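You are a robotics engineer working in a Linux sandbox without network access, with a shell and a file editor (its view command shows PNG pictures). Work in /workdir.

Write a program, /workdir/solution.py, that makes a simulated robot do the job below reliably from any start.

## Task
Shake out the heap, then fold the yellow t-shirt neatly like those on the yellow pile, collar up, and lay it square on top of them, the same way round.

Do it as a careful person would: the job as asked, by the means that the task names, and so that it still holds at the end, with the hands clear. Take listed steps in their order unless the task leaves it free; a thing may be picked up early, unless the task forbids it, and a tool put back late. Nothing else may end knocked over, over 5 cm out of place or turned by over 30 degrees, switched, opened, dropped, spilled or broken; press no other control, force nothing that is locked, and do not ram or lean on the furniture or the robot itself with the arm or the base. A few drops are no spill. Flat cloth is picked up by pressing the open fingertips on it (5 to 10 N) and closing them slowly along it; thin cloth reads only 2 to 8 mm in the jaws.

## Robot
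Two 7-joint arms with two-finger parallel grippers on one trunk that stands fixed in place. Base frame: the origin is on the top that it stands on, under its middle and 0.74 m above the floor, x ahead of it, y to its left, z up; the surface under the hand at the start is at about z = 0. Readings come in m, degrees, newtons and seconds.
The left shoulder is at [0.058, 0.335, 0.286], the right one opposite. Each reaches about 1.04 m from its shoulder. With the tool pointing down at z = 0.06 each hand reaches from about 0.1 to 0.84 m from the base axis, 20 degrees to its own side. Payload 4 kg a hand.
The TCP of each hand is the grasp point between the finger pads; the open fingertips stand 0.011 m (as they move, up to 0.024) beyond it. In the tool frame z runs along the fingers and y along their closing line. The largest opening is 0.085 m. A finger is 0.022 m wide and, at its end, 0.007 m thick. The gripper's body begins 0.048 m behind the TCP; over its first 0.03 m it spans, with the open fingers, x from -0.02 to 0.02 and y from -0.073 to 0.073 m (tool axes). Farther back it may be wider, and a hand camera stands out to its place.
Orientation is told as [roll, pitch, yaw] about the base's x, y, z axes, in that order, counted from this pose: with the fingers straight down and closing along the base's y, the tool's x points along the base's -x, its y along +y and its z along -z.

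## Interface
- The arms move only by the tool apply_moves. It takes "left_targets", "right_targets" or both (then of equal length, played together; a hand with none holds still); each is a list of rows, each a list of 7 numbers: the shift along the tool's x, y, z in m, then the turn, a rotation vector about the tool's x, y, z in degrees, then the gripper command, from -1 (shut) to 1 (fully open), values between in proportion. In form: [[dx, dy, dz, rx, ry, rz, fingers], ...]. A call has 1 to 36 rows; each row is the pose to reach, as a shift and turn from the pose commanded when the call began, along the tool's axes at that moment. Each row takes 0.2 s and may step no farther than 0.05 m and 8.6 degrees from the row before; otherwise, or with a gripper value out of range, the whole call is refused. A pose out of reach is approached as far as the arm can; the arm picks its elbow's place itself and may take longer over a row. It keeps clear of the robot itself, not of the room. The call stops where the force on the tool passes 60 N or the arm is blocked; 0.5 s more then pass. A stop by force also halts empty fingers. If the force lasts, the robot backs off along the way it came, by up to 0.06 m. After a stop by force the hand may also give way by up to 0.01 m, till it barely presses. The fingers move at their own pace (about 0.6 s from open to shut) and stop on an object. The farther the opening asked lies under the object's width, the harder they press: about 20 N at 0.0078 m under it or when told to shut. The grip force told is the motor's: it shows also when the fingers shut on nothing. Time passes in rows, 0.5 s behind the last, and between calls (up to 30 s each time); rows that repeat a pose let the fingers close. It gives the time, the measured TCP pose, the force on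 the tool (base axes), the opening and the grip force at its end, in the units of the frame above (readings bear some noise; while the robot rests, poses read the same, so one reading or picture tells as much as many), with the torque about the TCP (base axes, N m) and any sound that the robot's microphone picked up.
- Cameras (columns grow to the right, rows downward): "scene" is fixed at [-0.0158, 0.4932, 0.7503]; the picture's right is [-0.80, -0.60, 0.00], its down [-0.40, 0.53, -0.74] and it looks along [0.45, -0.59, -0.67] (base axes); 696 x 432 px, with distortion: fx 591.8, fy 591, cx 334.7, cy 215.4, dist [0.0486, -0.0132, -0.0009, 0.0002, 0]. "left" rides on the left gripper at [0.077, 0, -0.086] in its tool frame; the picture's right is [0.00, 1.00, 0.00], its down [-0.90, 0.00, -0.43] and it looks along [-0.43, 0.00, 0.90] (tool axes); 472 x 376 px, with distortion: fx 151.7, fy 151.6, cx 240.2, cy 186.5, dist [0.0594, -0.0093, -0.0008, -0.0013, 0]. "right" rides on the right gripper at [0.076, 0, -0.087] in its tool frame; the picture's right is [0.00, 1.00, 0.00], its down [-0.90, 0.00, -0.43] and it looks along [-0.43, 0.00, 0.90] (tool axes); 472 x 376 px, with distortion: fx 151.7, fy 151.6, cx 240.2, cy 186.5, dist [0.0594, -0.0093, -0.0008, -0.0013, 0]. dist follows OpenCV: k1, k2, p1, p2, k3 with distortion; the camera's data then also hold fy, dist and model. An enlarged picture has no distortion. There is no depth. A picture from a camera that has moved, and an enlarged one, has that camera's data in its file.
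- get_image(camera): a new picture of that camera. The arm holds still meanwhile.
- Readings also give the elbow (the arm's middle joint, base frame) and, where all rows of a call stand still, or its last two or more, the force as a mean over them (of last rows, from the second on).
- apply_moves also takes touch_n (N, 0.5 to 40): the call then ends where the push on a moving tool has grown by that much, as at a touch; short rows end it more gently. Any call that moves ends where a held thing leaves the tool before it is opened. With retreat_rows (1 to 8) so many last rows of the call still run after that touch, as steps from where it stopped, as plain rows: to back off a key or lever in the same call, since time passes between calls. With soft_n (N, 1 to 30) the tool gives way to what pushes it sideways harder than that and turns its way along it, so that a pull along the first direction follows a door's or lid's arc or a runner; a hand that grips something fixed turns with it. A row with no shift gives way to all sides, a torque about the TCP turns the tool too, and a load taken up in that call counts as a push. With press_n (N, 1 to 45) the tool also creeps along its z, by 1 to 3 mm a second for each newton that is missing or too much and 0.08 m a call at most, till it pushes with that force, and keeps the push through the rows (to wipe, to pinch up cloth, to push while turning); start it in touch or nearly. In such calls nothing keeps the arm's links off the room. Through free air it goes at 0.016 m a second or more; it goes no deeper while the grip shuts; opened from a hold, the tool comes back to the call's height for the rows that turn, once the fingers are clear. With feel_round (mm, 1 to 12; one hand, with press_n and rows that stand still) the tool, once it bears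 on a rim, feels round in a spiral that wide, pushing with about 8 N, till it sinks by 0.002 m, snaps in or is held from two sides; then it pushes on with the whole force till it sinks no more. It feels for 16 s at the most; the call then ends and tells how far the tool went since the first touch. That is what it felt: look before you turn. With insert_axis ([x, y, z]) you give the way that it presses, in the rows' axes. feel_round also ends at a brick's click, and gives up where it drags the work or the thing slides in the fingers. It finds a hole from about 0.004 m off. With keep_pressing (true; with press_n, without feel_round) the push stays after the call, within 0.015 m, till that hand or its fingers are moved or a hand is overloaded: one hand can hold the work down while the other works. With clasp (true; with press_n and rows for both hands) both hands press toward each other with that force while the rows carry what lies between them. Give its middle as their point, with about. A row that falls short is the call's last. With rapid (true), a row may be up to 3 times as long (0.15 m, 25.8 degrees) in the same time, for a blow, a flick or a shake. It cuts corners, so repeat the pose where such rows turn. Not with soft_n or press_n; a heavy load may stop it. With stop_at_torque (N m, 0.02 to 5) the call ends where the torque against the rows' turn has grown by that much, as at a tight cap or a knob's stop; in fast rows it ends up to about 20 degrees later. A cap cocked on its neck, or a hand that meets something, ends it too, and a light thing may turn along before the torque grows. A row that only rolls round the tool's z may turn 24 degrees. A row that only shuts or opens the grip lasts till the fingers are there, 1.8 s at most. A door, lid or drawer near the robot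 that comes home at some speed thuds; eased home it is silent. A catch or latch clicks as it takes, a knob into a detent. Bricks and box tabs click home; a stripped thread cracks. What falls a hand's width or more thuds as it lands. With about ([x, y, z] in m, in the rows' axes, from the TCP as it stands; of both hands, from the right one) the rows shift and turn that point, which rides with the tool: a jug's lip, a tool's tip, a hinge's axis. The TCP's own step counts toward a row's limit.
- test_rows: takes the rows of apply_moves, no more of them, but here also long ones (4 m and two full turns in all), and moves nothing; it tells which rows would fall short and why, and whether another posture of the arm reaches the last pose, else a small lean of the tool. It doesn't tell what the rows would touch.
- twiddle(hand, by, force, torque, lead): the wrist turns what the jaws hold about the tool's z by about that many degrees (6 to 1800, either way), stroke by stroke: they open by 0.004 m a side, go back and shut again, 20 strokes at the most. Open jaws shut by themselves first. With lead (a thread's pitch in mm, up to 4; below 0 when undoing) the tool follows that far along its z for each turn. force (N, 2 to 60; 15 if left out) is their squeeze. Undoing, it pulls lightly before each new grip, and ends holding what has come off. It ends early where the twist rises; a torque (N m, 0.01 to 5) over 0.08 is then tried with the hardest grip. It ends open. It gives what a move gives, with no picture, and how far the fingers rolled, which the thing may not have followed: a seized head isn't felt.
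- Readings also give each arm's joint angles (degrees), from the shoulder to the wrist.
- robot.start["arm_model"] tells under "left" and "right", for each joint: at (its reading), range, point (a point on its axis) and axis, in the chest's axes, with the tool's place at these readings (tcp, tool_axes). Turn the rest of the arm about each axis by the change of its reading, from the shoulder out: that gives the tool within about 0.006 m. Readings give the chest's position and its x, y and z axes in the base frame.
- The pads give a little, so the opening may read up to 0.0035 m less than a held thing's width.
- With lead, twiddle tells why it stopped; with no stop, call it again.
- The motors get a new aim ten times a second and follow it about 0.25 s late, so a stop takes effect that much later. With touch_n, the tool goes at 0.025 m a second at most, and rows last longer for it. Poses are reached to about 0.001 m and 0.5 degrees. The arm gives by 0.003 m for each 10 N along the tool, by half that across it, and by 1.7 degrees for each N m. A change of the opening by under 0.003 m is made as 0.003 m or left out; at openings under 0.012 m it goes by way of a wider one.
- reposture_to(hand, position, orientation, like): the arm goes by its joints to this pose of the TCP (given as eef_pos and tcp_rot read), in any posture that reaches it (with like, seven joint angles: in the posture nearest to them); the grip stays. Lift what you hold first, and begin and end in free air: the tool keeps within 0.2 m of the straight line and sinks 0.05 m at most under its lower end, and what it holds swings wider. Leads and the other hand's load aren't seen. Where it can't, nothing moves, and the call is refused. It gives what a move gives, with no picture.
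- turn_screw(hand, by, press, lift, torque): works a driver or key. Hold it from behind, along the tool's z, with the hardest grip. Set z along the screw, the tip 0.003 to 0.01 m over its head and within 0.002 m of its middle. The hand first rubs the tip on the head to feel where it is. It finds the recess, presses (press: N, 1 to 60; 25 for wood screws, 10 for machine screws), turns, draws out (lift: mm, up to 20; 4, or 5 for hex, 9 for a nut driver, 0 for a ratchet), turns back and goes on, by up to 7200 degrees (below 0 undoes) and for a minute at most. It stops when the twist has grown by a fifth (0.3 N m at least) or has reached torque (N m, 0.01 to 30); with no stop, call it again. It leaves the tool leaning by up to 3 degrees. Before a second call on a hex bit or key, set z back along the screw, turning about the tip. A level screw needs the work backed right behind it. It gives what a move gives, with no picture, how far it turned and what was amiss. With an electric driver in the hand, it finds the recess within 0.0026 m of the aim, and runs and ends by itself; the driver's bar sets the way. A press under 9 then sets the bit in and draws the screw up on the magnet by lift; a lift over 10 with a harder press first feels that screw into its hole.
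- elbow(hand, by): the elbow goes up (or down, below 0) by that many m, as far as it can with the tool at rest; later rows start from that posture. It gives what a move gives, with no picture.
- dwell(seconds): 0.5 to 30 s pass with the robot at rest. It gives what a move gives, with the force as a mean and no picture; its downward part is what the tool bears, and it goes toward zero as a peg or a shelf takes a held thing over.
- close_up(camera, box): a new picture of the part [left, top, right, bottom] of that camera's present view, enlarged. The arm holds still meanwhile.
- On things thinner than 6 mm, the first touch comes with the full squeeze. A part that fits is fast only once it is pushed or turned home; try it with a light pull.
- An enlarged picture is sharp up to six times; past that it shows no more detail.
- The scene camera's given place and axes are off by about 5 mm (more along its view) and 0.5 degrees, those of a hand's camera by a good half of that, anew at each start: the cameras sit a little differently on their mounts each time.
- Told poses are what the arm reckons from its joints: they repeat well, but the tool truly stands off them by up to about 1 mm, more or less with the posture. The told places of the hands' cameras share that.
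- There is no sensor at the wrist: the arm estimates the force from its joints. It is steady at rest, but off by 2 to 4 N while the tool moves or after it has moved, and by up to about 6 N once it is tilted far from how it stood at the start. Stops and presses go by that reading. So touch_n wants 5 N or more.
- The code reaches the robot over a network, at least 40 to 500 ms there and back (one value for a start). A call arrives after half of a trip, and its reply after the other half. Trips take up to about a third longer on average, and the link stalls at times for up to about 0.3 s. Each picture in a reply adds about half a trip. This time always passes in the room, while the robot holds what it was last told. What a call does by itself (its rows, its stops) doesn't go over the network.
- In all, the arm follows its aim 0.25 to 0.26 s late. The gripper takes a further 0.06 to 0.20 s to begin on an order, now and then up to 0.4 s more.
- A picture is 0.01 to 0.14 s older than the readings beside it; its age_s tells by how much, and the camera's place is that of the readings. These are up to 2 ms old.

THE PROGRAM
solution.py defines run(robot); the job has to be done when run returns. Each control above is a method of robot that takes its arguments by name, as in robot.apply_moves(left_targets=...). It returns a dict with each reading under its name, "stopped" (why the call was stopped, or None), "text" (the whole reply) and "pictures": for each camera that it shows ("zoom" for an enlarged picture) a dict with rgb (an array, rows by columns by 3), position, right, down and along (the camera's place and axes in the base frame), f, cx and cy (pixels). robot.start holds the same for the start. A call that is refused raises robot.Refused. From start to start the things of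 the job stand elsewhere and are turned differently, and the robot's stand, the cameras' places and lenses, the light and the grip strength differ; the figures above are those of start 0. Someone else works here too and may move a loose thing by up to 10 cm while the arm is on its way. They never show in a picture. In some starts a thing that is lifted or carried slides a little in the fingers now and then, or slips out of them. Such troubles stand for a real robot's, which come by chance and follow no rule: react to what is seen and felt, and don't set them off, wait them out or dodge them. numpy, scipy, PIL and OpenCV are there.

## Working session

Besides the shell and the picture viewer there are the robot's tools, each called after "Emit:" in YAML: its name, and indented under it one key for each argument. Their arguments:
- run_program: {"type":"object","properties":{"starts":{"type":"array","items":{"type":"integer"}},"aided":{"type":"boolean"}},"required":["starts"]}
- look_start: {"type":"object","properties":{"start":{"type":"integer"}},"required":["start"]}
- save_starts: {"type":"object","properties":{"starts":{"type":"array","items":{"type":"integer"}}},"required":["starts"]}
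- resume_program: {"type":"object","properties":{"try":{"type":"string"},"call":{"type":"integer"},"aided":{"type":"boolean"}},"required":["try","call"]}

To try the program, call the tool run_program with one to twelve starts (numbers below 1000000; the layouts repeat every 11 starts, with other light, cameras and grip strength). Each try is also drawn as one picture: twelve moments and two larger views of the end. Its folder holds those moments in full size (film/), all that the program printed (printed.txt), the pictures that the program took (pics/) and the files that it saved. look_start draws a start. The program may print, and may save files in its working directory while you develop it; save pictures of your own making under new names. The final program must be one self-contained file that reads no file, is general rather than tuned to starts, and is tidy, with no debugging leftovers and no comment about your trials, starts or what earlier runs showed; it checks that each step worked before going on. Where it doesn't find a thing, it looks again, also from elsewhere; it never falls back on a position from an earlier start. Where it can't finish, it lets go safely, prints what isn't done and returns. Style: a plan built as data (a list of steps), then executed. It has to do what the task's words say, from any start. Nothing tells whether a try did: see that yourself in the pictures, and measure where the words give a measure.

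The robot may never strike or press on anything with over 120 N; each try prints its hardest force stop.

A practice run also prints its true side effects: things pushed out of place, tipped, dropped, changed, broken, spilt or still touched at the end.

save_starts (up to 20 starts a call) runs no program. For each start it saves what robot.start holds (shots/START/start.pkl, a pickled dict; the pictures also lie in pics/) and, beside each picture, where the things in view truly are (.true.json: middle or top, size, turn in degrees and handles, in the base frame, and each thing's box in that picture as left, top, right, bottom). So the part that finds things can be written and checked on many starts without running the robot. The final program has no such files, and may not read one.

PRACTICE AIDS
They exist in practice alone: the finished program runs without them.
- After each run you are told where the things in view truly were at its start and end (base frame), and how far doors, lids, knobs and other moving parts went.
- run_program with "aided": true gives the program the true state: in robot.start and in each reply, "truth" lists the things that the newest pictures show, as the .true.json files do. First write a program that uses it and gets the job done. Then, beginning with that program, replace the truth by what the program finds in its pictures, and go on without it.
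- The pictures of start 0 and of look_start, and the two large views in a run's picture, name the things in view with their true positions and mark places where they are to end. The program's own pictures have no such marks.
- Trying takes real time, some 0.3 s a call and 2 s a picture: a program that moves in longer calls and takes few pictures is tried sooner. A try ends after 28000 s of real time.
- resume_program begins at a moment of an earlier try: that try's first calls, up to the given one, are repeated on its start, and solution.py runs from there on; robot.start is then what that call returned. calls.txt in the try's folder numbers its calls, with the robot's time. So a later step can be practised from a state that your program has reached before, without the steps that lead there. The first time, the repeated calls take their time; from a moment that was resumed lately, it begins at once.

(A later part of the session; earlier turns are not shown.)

View /workdir/tmp/m.png

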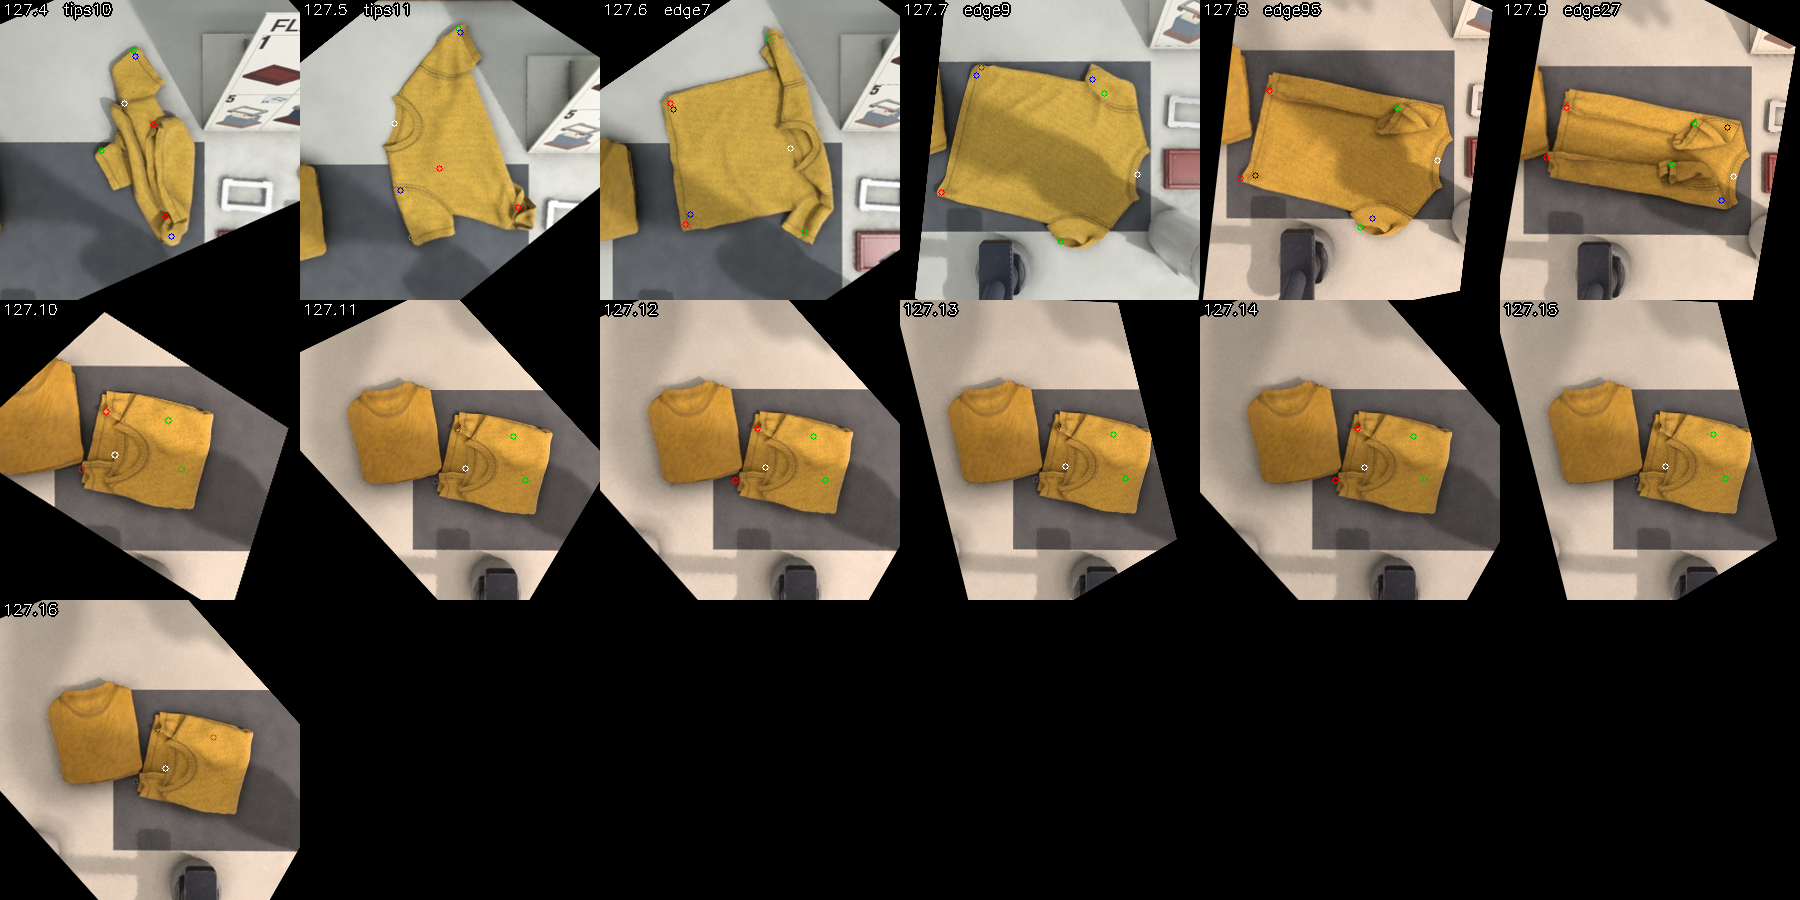

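```bash
cd /workdir; cat src/c_see.py src/d_room.py; cat fk.sh t_lay.py
```

```text
# ---------------------------------------------------------------- pictures

def disc(radius):
    return cv2.getStructuringElement(cv2.MORPH_ELLIPSE, (2 * radius + 1,) * 2)


def morph(mask, operation, radius):
    return cv2.morphologyEx(mask.astype(np.uint8), operation, disc(radius)).astype(bool)


def blur(image, sigma):
    return cv2.GaussianBlur(image.astype(np.float32), (0, 0), sigma)


def pieces(mask, least):
    """The connected parts of a mask that have so many cells, the largest first."""
    labels, _ = ndimage.label(mask)
    sizes = np.bincount(labels.ravel())[1:]
    return [labels == k + 1 for k in np.argsort(-sizes) if sizes[k] >= least]


def project(picture, points):
    """Columns and rows of points in a hand's picture, and which of them it shows."""
    offset = points - picture["position"]
    depth = offset @ picture["along"]
    x, y = (np.clip(offset @ picture[axis] / np.maximum(depth, 1e-3), -2, 2)
            for axis in ("right", "down"))
    past_fingers = (y < 0.12) | (abs(x) > 0.42 + 1.6 * y) | (abs(x) < 0.3) & (y < 0.55)
    shown = (depth > 0.01) & past_fingers
    if "dist" in picture:
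        k1, k2, p1, p2, _ = picture["dist"]
        r2 = np.minimum(x * x + y * y, 4.5)
        gain = 1 + k1 * r2 + k2 * r2 * r2
        x, y = (x * gain + 2 * p1 * x * y + p2 * (r2 + 2 * x * x),
                y * gain + 2 * p2 * x * y + p1 * (r2 + 2 * y * y))
    column = picture["f"] * x + picture["cx"]
    row = picture.get("fy", picture["f"]) * y + picture["cy"]
    height, width = picture["rgb"].shape[:2]
    shown &= (column > 1) & (column < width - 2) & (row > 1) & (row < height - 2)
    return column.astype(np.float32), row.astype(np.float32), shown


def brightness(picture):
    return np.log(picture["rgb"].astype(np.float32) + 25).mean(-1)


def is_yellow(rgb):
    hue, saturation, value = cv2.split(cv2.cvtColor(rgb, cv2.COLOR_RGB2HSV))
    return (hue >= 15) & (hue <= 32) & (saturation > 120) & (value > 35)


class Place(namedtuple("Place", "centre angle")):
    """A frame on the table. For a shirt, its first axis points from the hem to the collar."""

    def at(self, ahead, left=0.0):
        axis = toward(self.angle)
        return (self.centre + axis * np.asarray(ahead)[..., None]
                + across(axis) * np.asarray(left)[..., None])

    def local(self, xy):
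        axis = toward(self.angle)
        return np.stack([dot(xy - self.centre, axis), dot(xy - self.centre, across(axis))], -1)


class Grid:
    """Square cells on the table, about the centre of a place."""

    def __init__(self, place, half, cell):
        self.place, self.half, self.cell = place, half, cell
        self.ticks = np.arange(-half, half + cell / 2, cell)
        self.xy = place.at(*np.meshgrid(self.ticks, self.ticks, indexing="ij"))

    def index(self, xy):
        return (self.place.local(xy) + self.half) / self.cell

    def sample(self, field, xy):
        index = np.moveaxis(self.index(xy), -1, 0)
        return ndimage.map_coordinates(field, index, output=float, order=1, mode="nearest")

    def view(self, picture, z=0.0, image=None):
        """A picture as it falls on the cells at a height, and which cells it shows."""
        column, row, shown = project(picture, raised(self.xy, z))
        image = picture["rgb"] if image is None else image
        return cv2.remap(image, column, row, cv2.INTER_LINEAR), shown

    def clearance(self, mask):
        """The distance of each cell from the mask, below zero inside it."""
        if not mask.any():
            return np.full(mask.shape, 2 * self.half)
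        return self.cell * (ndimage.distance_transform_edt(~mask)
                            - ndimage.distance_transform_edt(mask))


# ---------------------------------------------------------------- the room

MAP = Grid(Place(vec(0.2, 0), 0.0), 0.8, 0.005)
CLUTTER_TOP = 0.045


def yellow_things(pictures):
    """Masks of the yellow things on the map, as most pictures see them."""
    views = [MAP.view(picture, 0.025) for picture in pictures]
    votes = sum(is_yellow(rgb) & shown for rgb, shown in views)
    count = sum(shown.astype(int) for _, shown in views)
    return pieces(morph(votes > 0.4 * np.maximum(count, 1), cv2.MORPH_OPEN, 2), 300)


def plain_surfaces(pictures):
    """Masks of the bare table and of each wall, from pairs of pictures taken at once.

    Both are free of edges, but only on the table does the faint shading of a pair agree.
    """
    edges, shades, seen = [], [], []
    for picture in pictures:
        light = blur(np.log(picture["rgb"] + 25.0), 1.1)
        edge = np.sqrt((cv2.Sobel(light, -1, 1, 0) ** 2 + cv2.Sobel(light, -1, 0, 1) ** 2).mean(-1))
        layers, shown = MAP.view(picture, 0.0, np.dstack([edge / 8, light.mean(-1)]))
        edges.append(layers[..., 0])
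        shades.append(layers[..., 1])
        seen.append(shown & (length(MAP.xy - picture["position"][:2]) < 0.75))
    usual_edge = np.ma.median(np.ma.array(edges, mask=~np.array(seen)), axis=0).filled(1)
    plain = morph(usual_edge < 0.014, cv2.MORPH_OPEN, 3)
    inner = morph(plain, cv2.MORPH_ERODE, 3)
    shading = []
    for edge, shade, shown in zip(edges, shades, seen):
        weight = inner & shown & (edge < 0.03)
        fine, coarse = (blur(shade * weight, s) / (blur(weight, s) + 1e-6) for s in (1.5, 5))
        shading.append(np.clip(fine - coarse, -0.01, 0.01) * weight)
    first, second = np.array(shading[0::2]), np.array(shading[1::2])
    shared = (first != 0) & (second != 0)
    table, walls = np.zeros_like(plain), []
    for piece in pieces(plain, 100):
        a, b = first[shared & piece], second[shared & piece]
        if a @ b > 0.45 * np.sqrt((a @ a) * (b @ b)):
            table |= piece
        elif piece.sum() > 3000 and len(a) > 1000:
            walls.append(piece)
    return table, walls


def wall_distance(wall):
    """How far each cell of the map lies in front of the straight foot of a wall."""
    normals = toward(np.arange(0, 360, 1.0))
    feet = np.quantile(MAP.xy[wall][::7] @ normals.T, 0.01, axis=0)
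    return feet.max() - 0.037 - MAP.xy @ normals[feet.argmax()]


def surface_points(pictures):
    """Points in space on which several pictures, taken near one another, agree."""
    main = pictures[0]
    details = [blur(light, 1.2) - blur(light, 3.2) for light in map(brightness, pictures)]
    energy = blur(details[0] ** 2, 3)
    height, width = energy.shape
    pixels = np.stack(np.meshgrid(np.arange(width), np.arange(height)), -1).astype(np.float32)
    lens = vec((main["f"], 0, main["cx"]), (0, main["fy"], main["cy"]), (0, 0, 1))
    flat = cv2.undistortPoints(pixels.reshape(-1, 1, 2), lens, vec(*main["dist"]))
    rays = main["along"] + flat.reshape(height, width, 2) @ vec(main["right"], main["down"])
    usable = project(main, main["position"] + rays)[2] & (energy > 0.02 ** 2) & (rays[..., 2] < -0.2)
    rays /= np.maximum(-rays[..., 2:], 0.2)
    best, found = np.zeros((height, width)), np.zeros((height, width, 3))
    for z in np.arange(-0.03, 0.33, 0.012):
        points, match = main["position"] + rays * (main["position"][2] - z), usable
        for picture, detail in zip(pictures[1:], details[1:]):
            column, row, shown = project(picture, points)
            other = cv2.remap(detail, column, row, cv2.INTER_LINEAR)
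            likeness = blur(details[0] * other, 3) / np.sqrt(energy * blur(other ** 2, 3) + 1e-9)
            match = np.minimum(match, likeness * shown)
        better = match > best
        best[better], found[better] = match[better], points[better]
    return found[best > 0.85]


class Room:
    """Where the table is bare, and where low things, tall things and walls stand."""

    def __init__(self, pictures, points, yellow):
        table, walls = plain_surfaces(pictures)
        cloth = morph(yellow, cv2.MORPH_DILATE, 7)
        tops = np.zeros(table.shape)
        cells = np.clip(MAP.index(points[:, :2]).round().astype(int), 0, len(tops) - 1)
        np.maximum.at(tops, tuple(cells.T), points[:, 2])
        tops[cloth | (trunk_distance(raised(MAP.xy, 0.1)) < 0.04)] = 0
        tall = np.zeros_like(table)
        for piece in pieces(morph(tops > 0.08, cv2.MORPH_CLOSE, 2), 80):
            tall |= piece
        self.top = tops[tall].max(initial=0) + 0.02
        self.from_tall = MAP.clearance(tall)
        self.from_walls = np.min([wall_distance(wall) for wall in walls] + [np.ones(tops.shape)], 0)
        self.table = (morph(table | cloth, cv2.MORPH_CLOSE, 5) & (self.from_tall > 0.04)
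                      & (self.from_walls > 0) & (trunk_distance(raised(MAP.xy, 0.03)) > 0.01))
        self.from_clutter = MAP.clearance(~self.table)

    def set_pile(self, pile):
        covered = (abs(pile.local(MAP.xy)) < PILE_SIZE / 2 + 0.012).all(-1)
        self.from_clutter = MAP.clearance(~self.table | covered)

    def crowding(self, centres, radii):
        """How much too near balls are to each kind of thing; about 1 is harmless."""
        xy, z = centres[..., :2], centres[..., 2]
        gaps = (np.maximum(MAP.sample(self.from_clutter, xy) + 0.012, z - CLUTTER_TOP),
                np.maximum(MAP.sample(self.from_tall, xy), z - self.top) - 0.035,
                MAP.sample(self.from_walls, xy) - 0.03)
        return np.concatenate([excess(radii - gap) / 0.007 for gap in gaps], -1)

export OMP_NUM_THREADS=1 OPENBLAS_NUM_THREADS=1
python3 fake.py 0 1 2 3 4 5 > tmp/fa.txt 2>&1 & python3 fake.py 6 7 8 9 10 > tmp/fb.txt 2>&1; wait; cat tmp/fa.txt tmp/fb.txt | grep -E '^layout|strain ([3-9]|[0-9][0-9])|out of|Error' | cut -c1-160 | awk '!(s[$0]++)'
import sys,pickle,time
from core import *
from tools import montage
rooms=pickle.load(open('tmp/rooms.pkl','rb')); outs=[]
def px(xy): i=MAP.index(xy); return np.round(np.stack([320-i[...,1],320-i[...,0]],-1)*1.5).astype('i4')
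def draw(vis,p,col):
    half=[(-0.195,0.146),(0.035,0.146),(0.02,0.2),(0.105,0.235),(0.155,0.122),(0.195,0.05)]
    pts=np.array([p.at(a,b) for a,b in half]+[p.at(a,-b) for a,b in half[::-1]]); cv2.polylines(vis,[px(pts)],True,col,1)
def one(k):
    room,pile,heap=rooms[k]; pile=Place(*pile); t=time.time(); L=Layout(room,pile); pickle.dump(L,open(f'tmp/lay{k}.pkl','wb'))
    s=f'{k} {time.time()-t:.0f}s n{len(L.places)} zone {L.zone.centre.round(2)} {L.zone.angle} cramp {L.cramping(L.zone).item():.0f} tips {best_hold(by_tips(L.zone.at(TIP_LINE,SIDES*.205),L.zone.centre,L.zone),room).cost:.0f}'
    vis=np.zeros(room.table.shape+(3,),'u1'); vis[room.from_clutter>0]=(70,90,70); vis[room.from_walls<0]=(60,60,120); vis[room.from_tall<0]=(0,0,255)
    vis=cv2.resize(vis[::-1,::-1],None,fx=1.5,fy=1.5); draw(vis,L.zone,(255,255,255))
    for o,col in ((0,(0,255,255)),(1,(255,0,255))):
        cs=L.onward(o,L.rest); i,f=np.unravel_index(cs.argmin(),cs.shape); c,p=cs.min(),L.places[i]; s+=f' | o{o} {c:.0f} {p.centre.round(2)} {p.angle} face{f}'; draw(vis,p,col)
        if f==0:
            hs=[side_fold(p, side, p.at(0.075, side * 0.228)) for side in SIDES]+[half_fold(p), transfer(Place(p.at(-.105),p.angle+180), pile)]
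            s+=f' cr{L.cramping(p).item():.0f} hem{L.hem_holds(p,p)[o]:.0f} '+str([round(best_hold(h,room).cost) for h in hs])
    cv2.arrowedLine(vis,px(pile.centre),px(pile.at(0.1)),(0,255,255))
    for q in SHOULDERS: cv2.circle(vis,px(q[:2]),15,(255,255,255))
    cv2.putText(vis,str(k),(45,70),0,.6,(255,255,255))
    return s,vis[50:310,40:400]
if __name__=='__main__':
    import multiprocessing as mp
    res=mp.Pool(2).map(one,[int(a) for a in sys.argv[1:]] or sorted(rooms),1)
    for s,_ in res: print(s)
    montage([v for _,v in res],'tmp/m.png',4,1)
```

```bash
cd /workdir; for k in 123 130 125 129 136; do echo "-- $k"; awk '/STEP fold the collar/,0' runs/022_start$k/log.txt | grep -v neckline | grep -A4 "press_n" | sed -E 's/ J\[[^]]*\] e[0-9.]+//g' | cut -c1-170 | grep "#"; done
```

```text
-- 123
  #115 apply 11 {'press_n': 7} t297.0 (24s)  l [0.353,0.227,0.029] F[-2,2,8] w0.008 | r [0.319,0.082,0.027] F[-1,1,6] w0.0041 |
  #116 apply 17  t301.2 (32s)  l [0.653,0.143,0.039] F[-2,2,3] w0.0041 | r [0.606,0.002,0.037] F[0,-1,3] w0.0036 |
  #117 apply 3  t302.6 (11s)  l [0.638,0.147,0.041] F[-1,1,1] w0.03 | r [0.592,0.006,0.04] F[0,0,-1] w0.0295 |
  #118 apply 4  t304.1 (10s)  l [0.648,0.15,0.142] F[0,0,0] w0.03 | r [0.601,0.002,0.14] F[0,0,0] w0.0295 |
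  #126 apply 11 {'press_n': 7} t321.6 (36s)  l [0.643,0.153,0.03] F[-3,3,9] w0.0064 | r [0.61,0.015,0.029] F[2,-1,7] w0.0076 |
  #127 apply 13  t325.3 (41s)  l [0.445,0.142,0.273] F[0,0,0] w0.0048 | r [0.377,0.022,0.273] F[-1,0,0] w0.0064 |
-- 130
  #107 apply 11 {'press_n': 7} t254.2 (27s)  l [0.386,0.389,0.029] F[-1,3,7] w0.0043 | r [0.263,0.309,0.028] F[-1,3,6] w0.0035 |
  #108 apply 17  t258.4 (40s)  l [0.554,0.124,0.037] F[-1,2,2] w0.0043 | r [0.425,0.05,0.041] F[1,2,2] w0.0035 |
  #109 apply 3  t259.7 (12s)  l [0.546,0.136,0.043] F[1,1,-1] w0.0305 | r [0.418,0.062,0.043] F[1,0,0] w0.0305 |
  #122 apply 11 {'press_n': 7} t283.5 (38s)  l [0.549,0.133,0.03] F[1,0,8] w0.0084 | r [0.428,0.053,0.032] F[4,-1,6] w0.0076 |
  #123 apply 6  t286.5 (29s)  l [0.529,0.165,0.121] F[0,1,0] w0.0081 | r [0.408,0.082,0.122] F[0,2,0] w0.0073 |
-- 125
  #198 apply 11 {'press_n': 7} t431.8 (17s)  l [0.216,-0.116,0.028] F[-4,-2,7] w0.004 | r [0.275,-0.255,0.03] F[-3,-1,8] w0.0029 |
  #199 apply 18  t436.3 (26s)  l [0.474,0.035,0.033] F[0,-1,1] w0.0036 | r [0.56,-0.084,0.039] F[0,2,-1] w0.0029 |
  #200 apply 3  t437.5 (7s)  l [0.463,0.029,0.042] F[0,-1,-2] w0.0295 | r [0.548,-0.091,0.045] F[1,1,-2] w0.0299 |
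  #201 apply 4  t439.1 (7s)  l [0.482,0.041,0.135] F[-1,-2,0] w0.0295 | r [0.564,-0.086,0.142] F[0,0,-2] w0.0299 |
  #209 apply 11 {'press_n': 7} t452.6 (21s)  l [0.486,0.037,0.027] F[1,0,8] w0.0083 | r [0.559,-0.091,0.029] F[1,0,8] w0.0065 |
  #210 apply 22  t457.7 (44s)  l [0.08,0.22,0.231] F[0,-2,0] w0.0047 | r [0.086,0.07,0.224] F[2,0,-2] w0.0061 |
  #211 apply 10  t460.7 (23s)  l [0.242,0.225,0.08] F[-2,-1,1] w0.0047 | r [0.248,0.078,0.08] F[0,0,-1] w0.0061 |
  #212 apply 3  t461.9 (8s)  l [0.226,0.224,0.092] F[0,-1,0] w0.0396 | r [0.232,0.078,0.094] F[1,-1,-2] w0.04 |
-- 129
  #93 apply 11 {'press_n': 7} t241.4 (27s)  l [0.193,-0.074,0.028] F[-4,-1,7] w0.0044 | r [0.272,-0.201,0.029] F[-2,0,8] w0.0036 |
  #94 apply 17  t246.6 (47s)  l [0.45,0.1,0.032] F[0,0,2] w0.0036 | r [0.532,-0.025,0.038] F[-3,0,-1] w0.0036 |
  #95 apply 3  t248.0 (12s)  l [0.441,0.093,0.041] F[0,2,-2] w0.0304 | r [0.521,-0.033,0.044] F[-1,-1,-3] w0.0296 |
  #96 apply 4  t249.7 (11s)  l [0.459,0.109,0.133] F[-2,1,-1] w0.0304 | r [0.533,-0.025,0.141] F[-1,-1,-3] w0.0296 |
  #104 apply 11 {'press_n': 7} t267.3 (34s)  l [0.467,0.096,0.027] F[-1,2,8] w0.0039 | r [0.538,-0.032,0.029] F[-1,0,11] w0.0088 |
  #105 apply 21  t272.6 (52s)  l [0.206,0.286,0.227] F[-1,2,0] w0.0031 | r [0.253,0.146,0.227] F[-3,-3,-3] w0.0075 |
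  #106 apply 10  t276.2 (35s)  l [0.358,0.342,0.081] F[-1,1,-1] w0.0031 | r [0.403,0.199,0.083] F[-1,-1,-3] w0.0075 |
  #107 apply 3  t277.6 (12s)  l [0.343,0.337,0.094] F[0,2,-2] w0.0403 | r [0.385,0.194,0.09] F[-1,-1,0] w0.0403 |
-- 136
  #206 apply 11 {'press_n': 7} t455.6 (19s)  l [0.223,-0.145,0.028] F[1,-2,7] w0.0036 | r [0.3,-0.274,0.029] F[-2,-1,8] w0.0036 |
  #207 apply 17  t460.7 (35s)  l [0.48,0.024,0.034] F[1,0,1] w0.0031 | r [0.563,-0.099,0.039] F[-2,1,2] w0.0036 |
  #208 apply 3  t462.0 (9s)  l [0.47,0.018,0.043] F[2,0,-1] w0.03 | r [0.551,-0.106,0.045] F[-1,0,0] w0.0305 |
  #209 apply 4  t463.5 (9s)  l [0.49,0.032,0.135] F[2,0,-2] w0.03 | r [0.566,-0.1,0.141] F[0,0,0] w0.0305 |
  #217 apply 11 {'press_n': 7} t479.4 (40s)  l [0.493,0.032,0.028] F[3,2,7] w0.0072 | r [0.564,-0.096,0.029] F[-2,0,11] w0.0072 |
  #218 apply 23  t485.6 (52s)  l [0.074,0.219,0.226] F[0,-1,1] w0.0055 | r [0.085,0.075,0.225] F[-2,1,1] w0.0065 |
  #219 apply 10  t489.1 (30s)  l [0.238,0.23,0.079] F[1,1,0] w0.0055 | r [0.245,0.086,0.081] F[-1,0,2] w0.0065 |
  #220 apply 3  t490.4 (9s)  l [0.224,0.227,0.093] F[2,-1,-1] w0.0396 | r [0.229,0.084,0.093] F[-1,0,0] w0.0403 |
```

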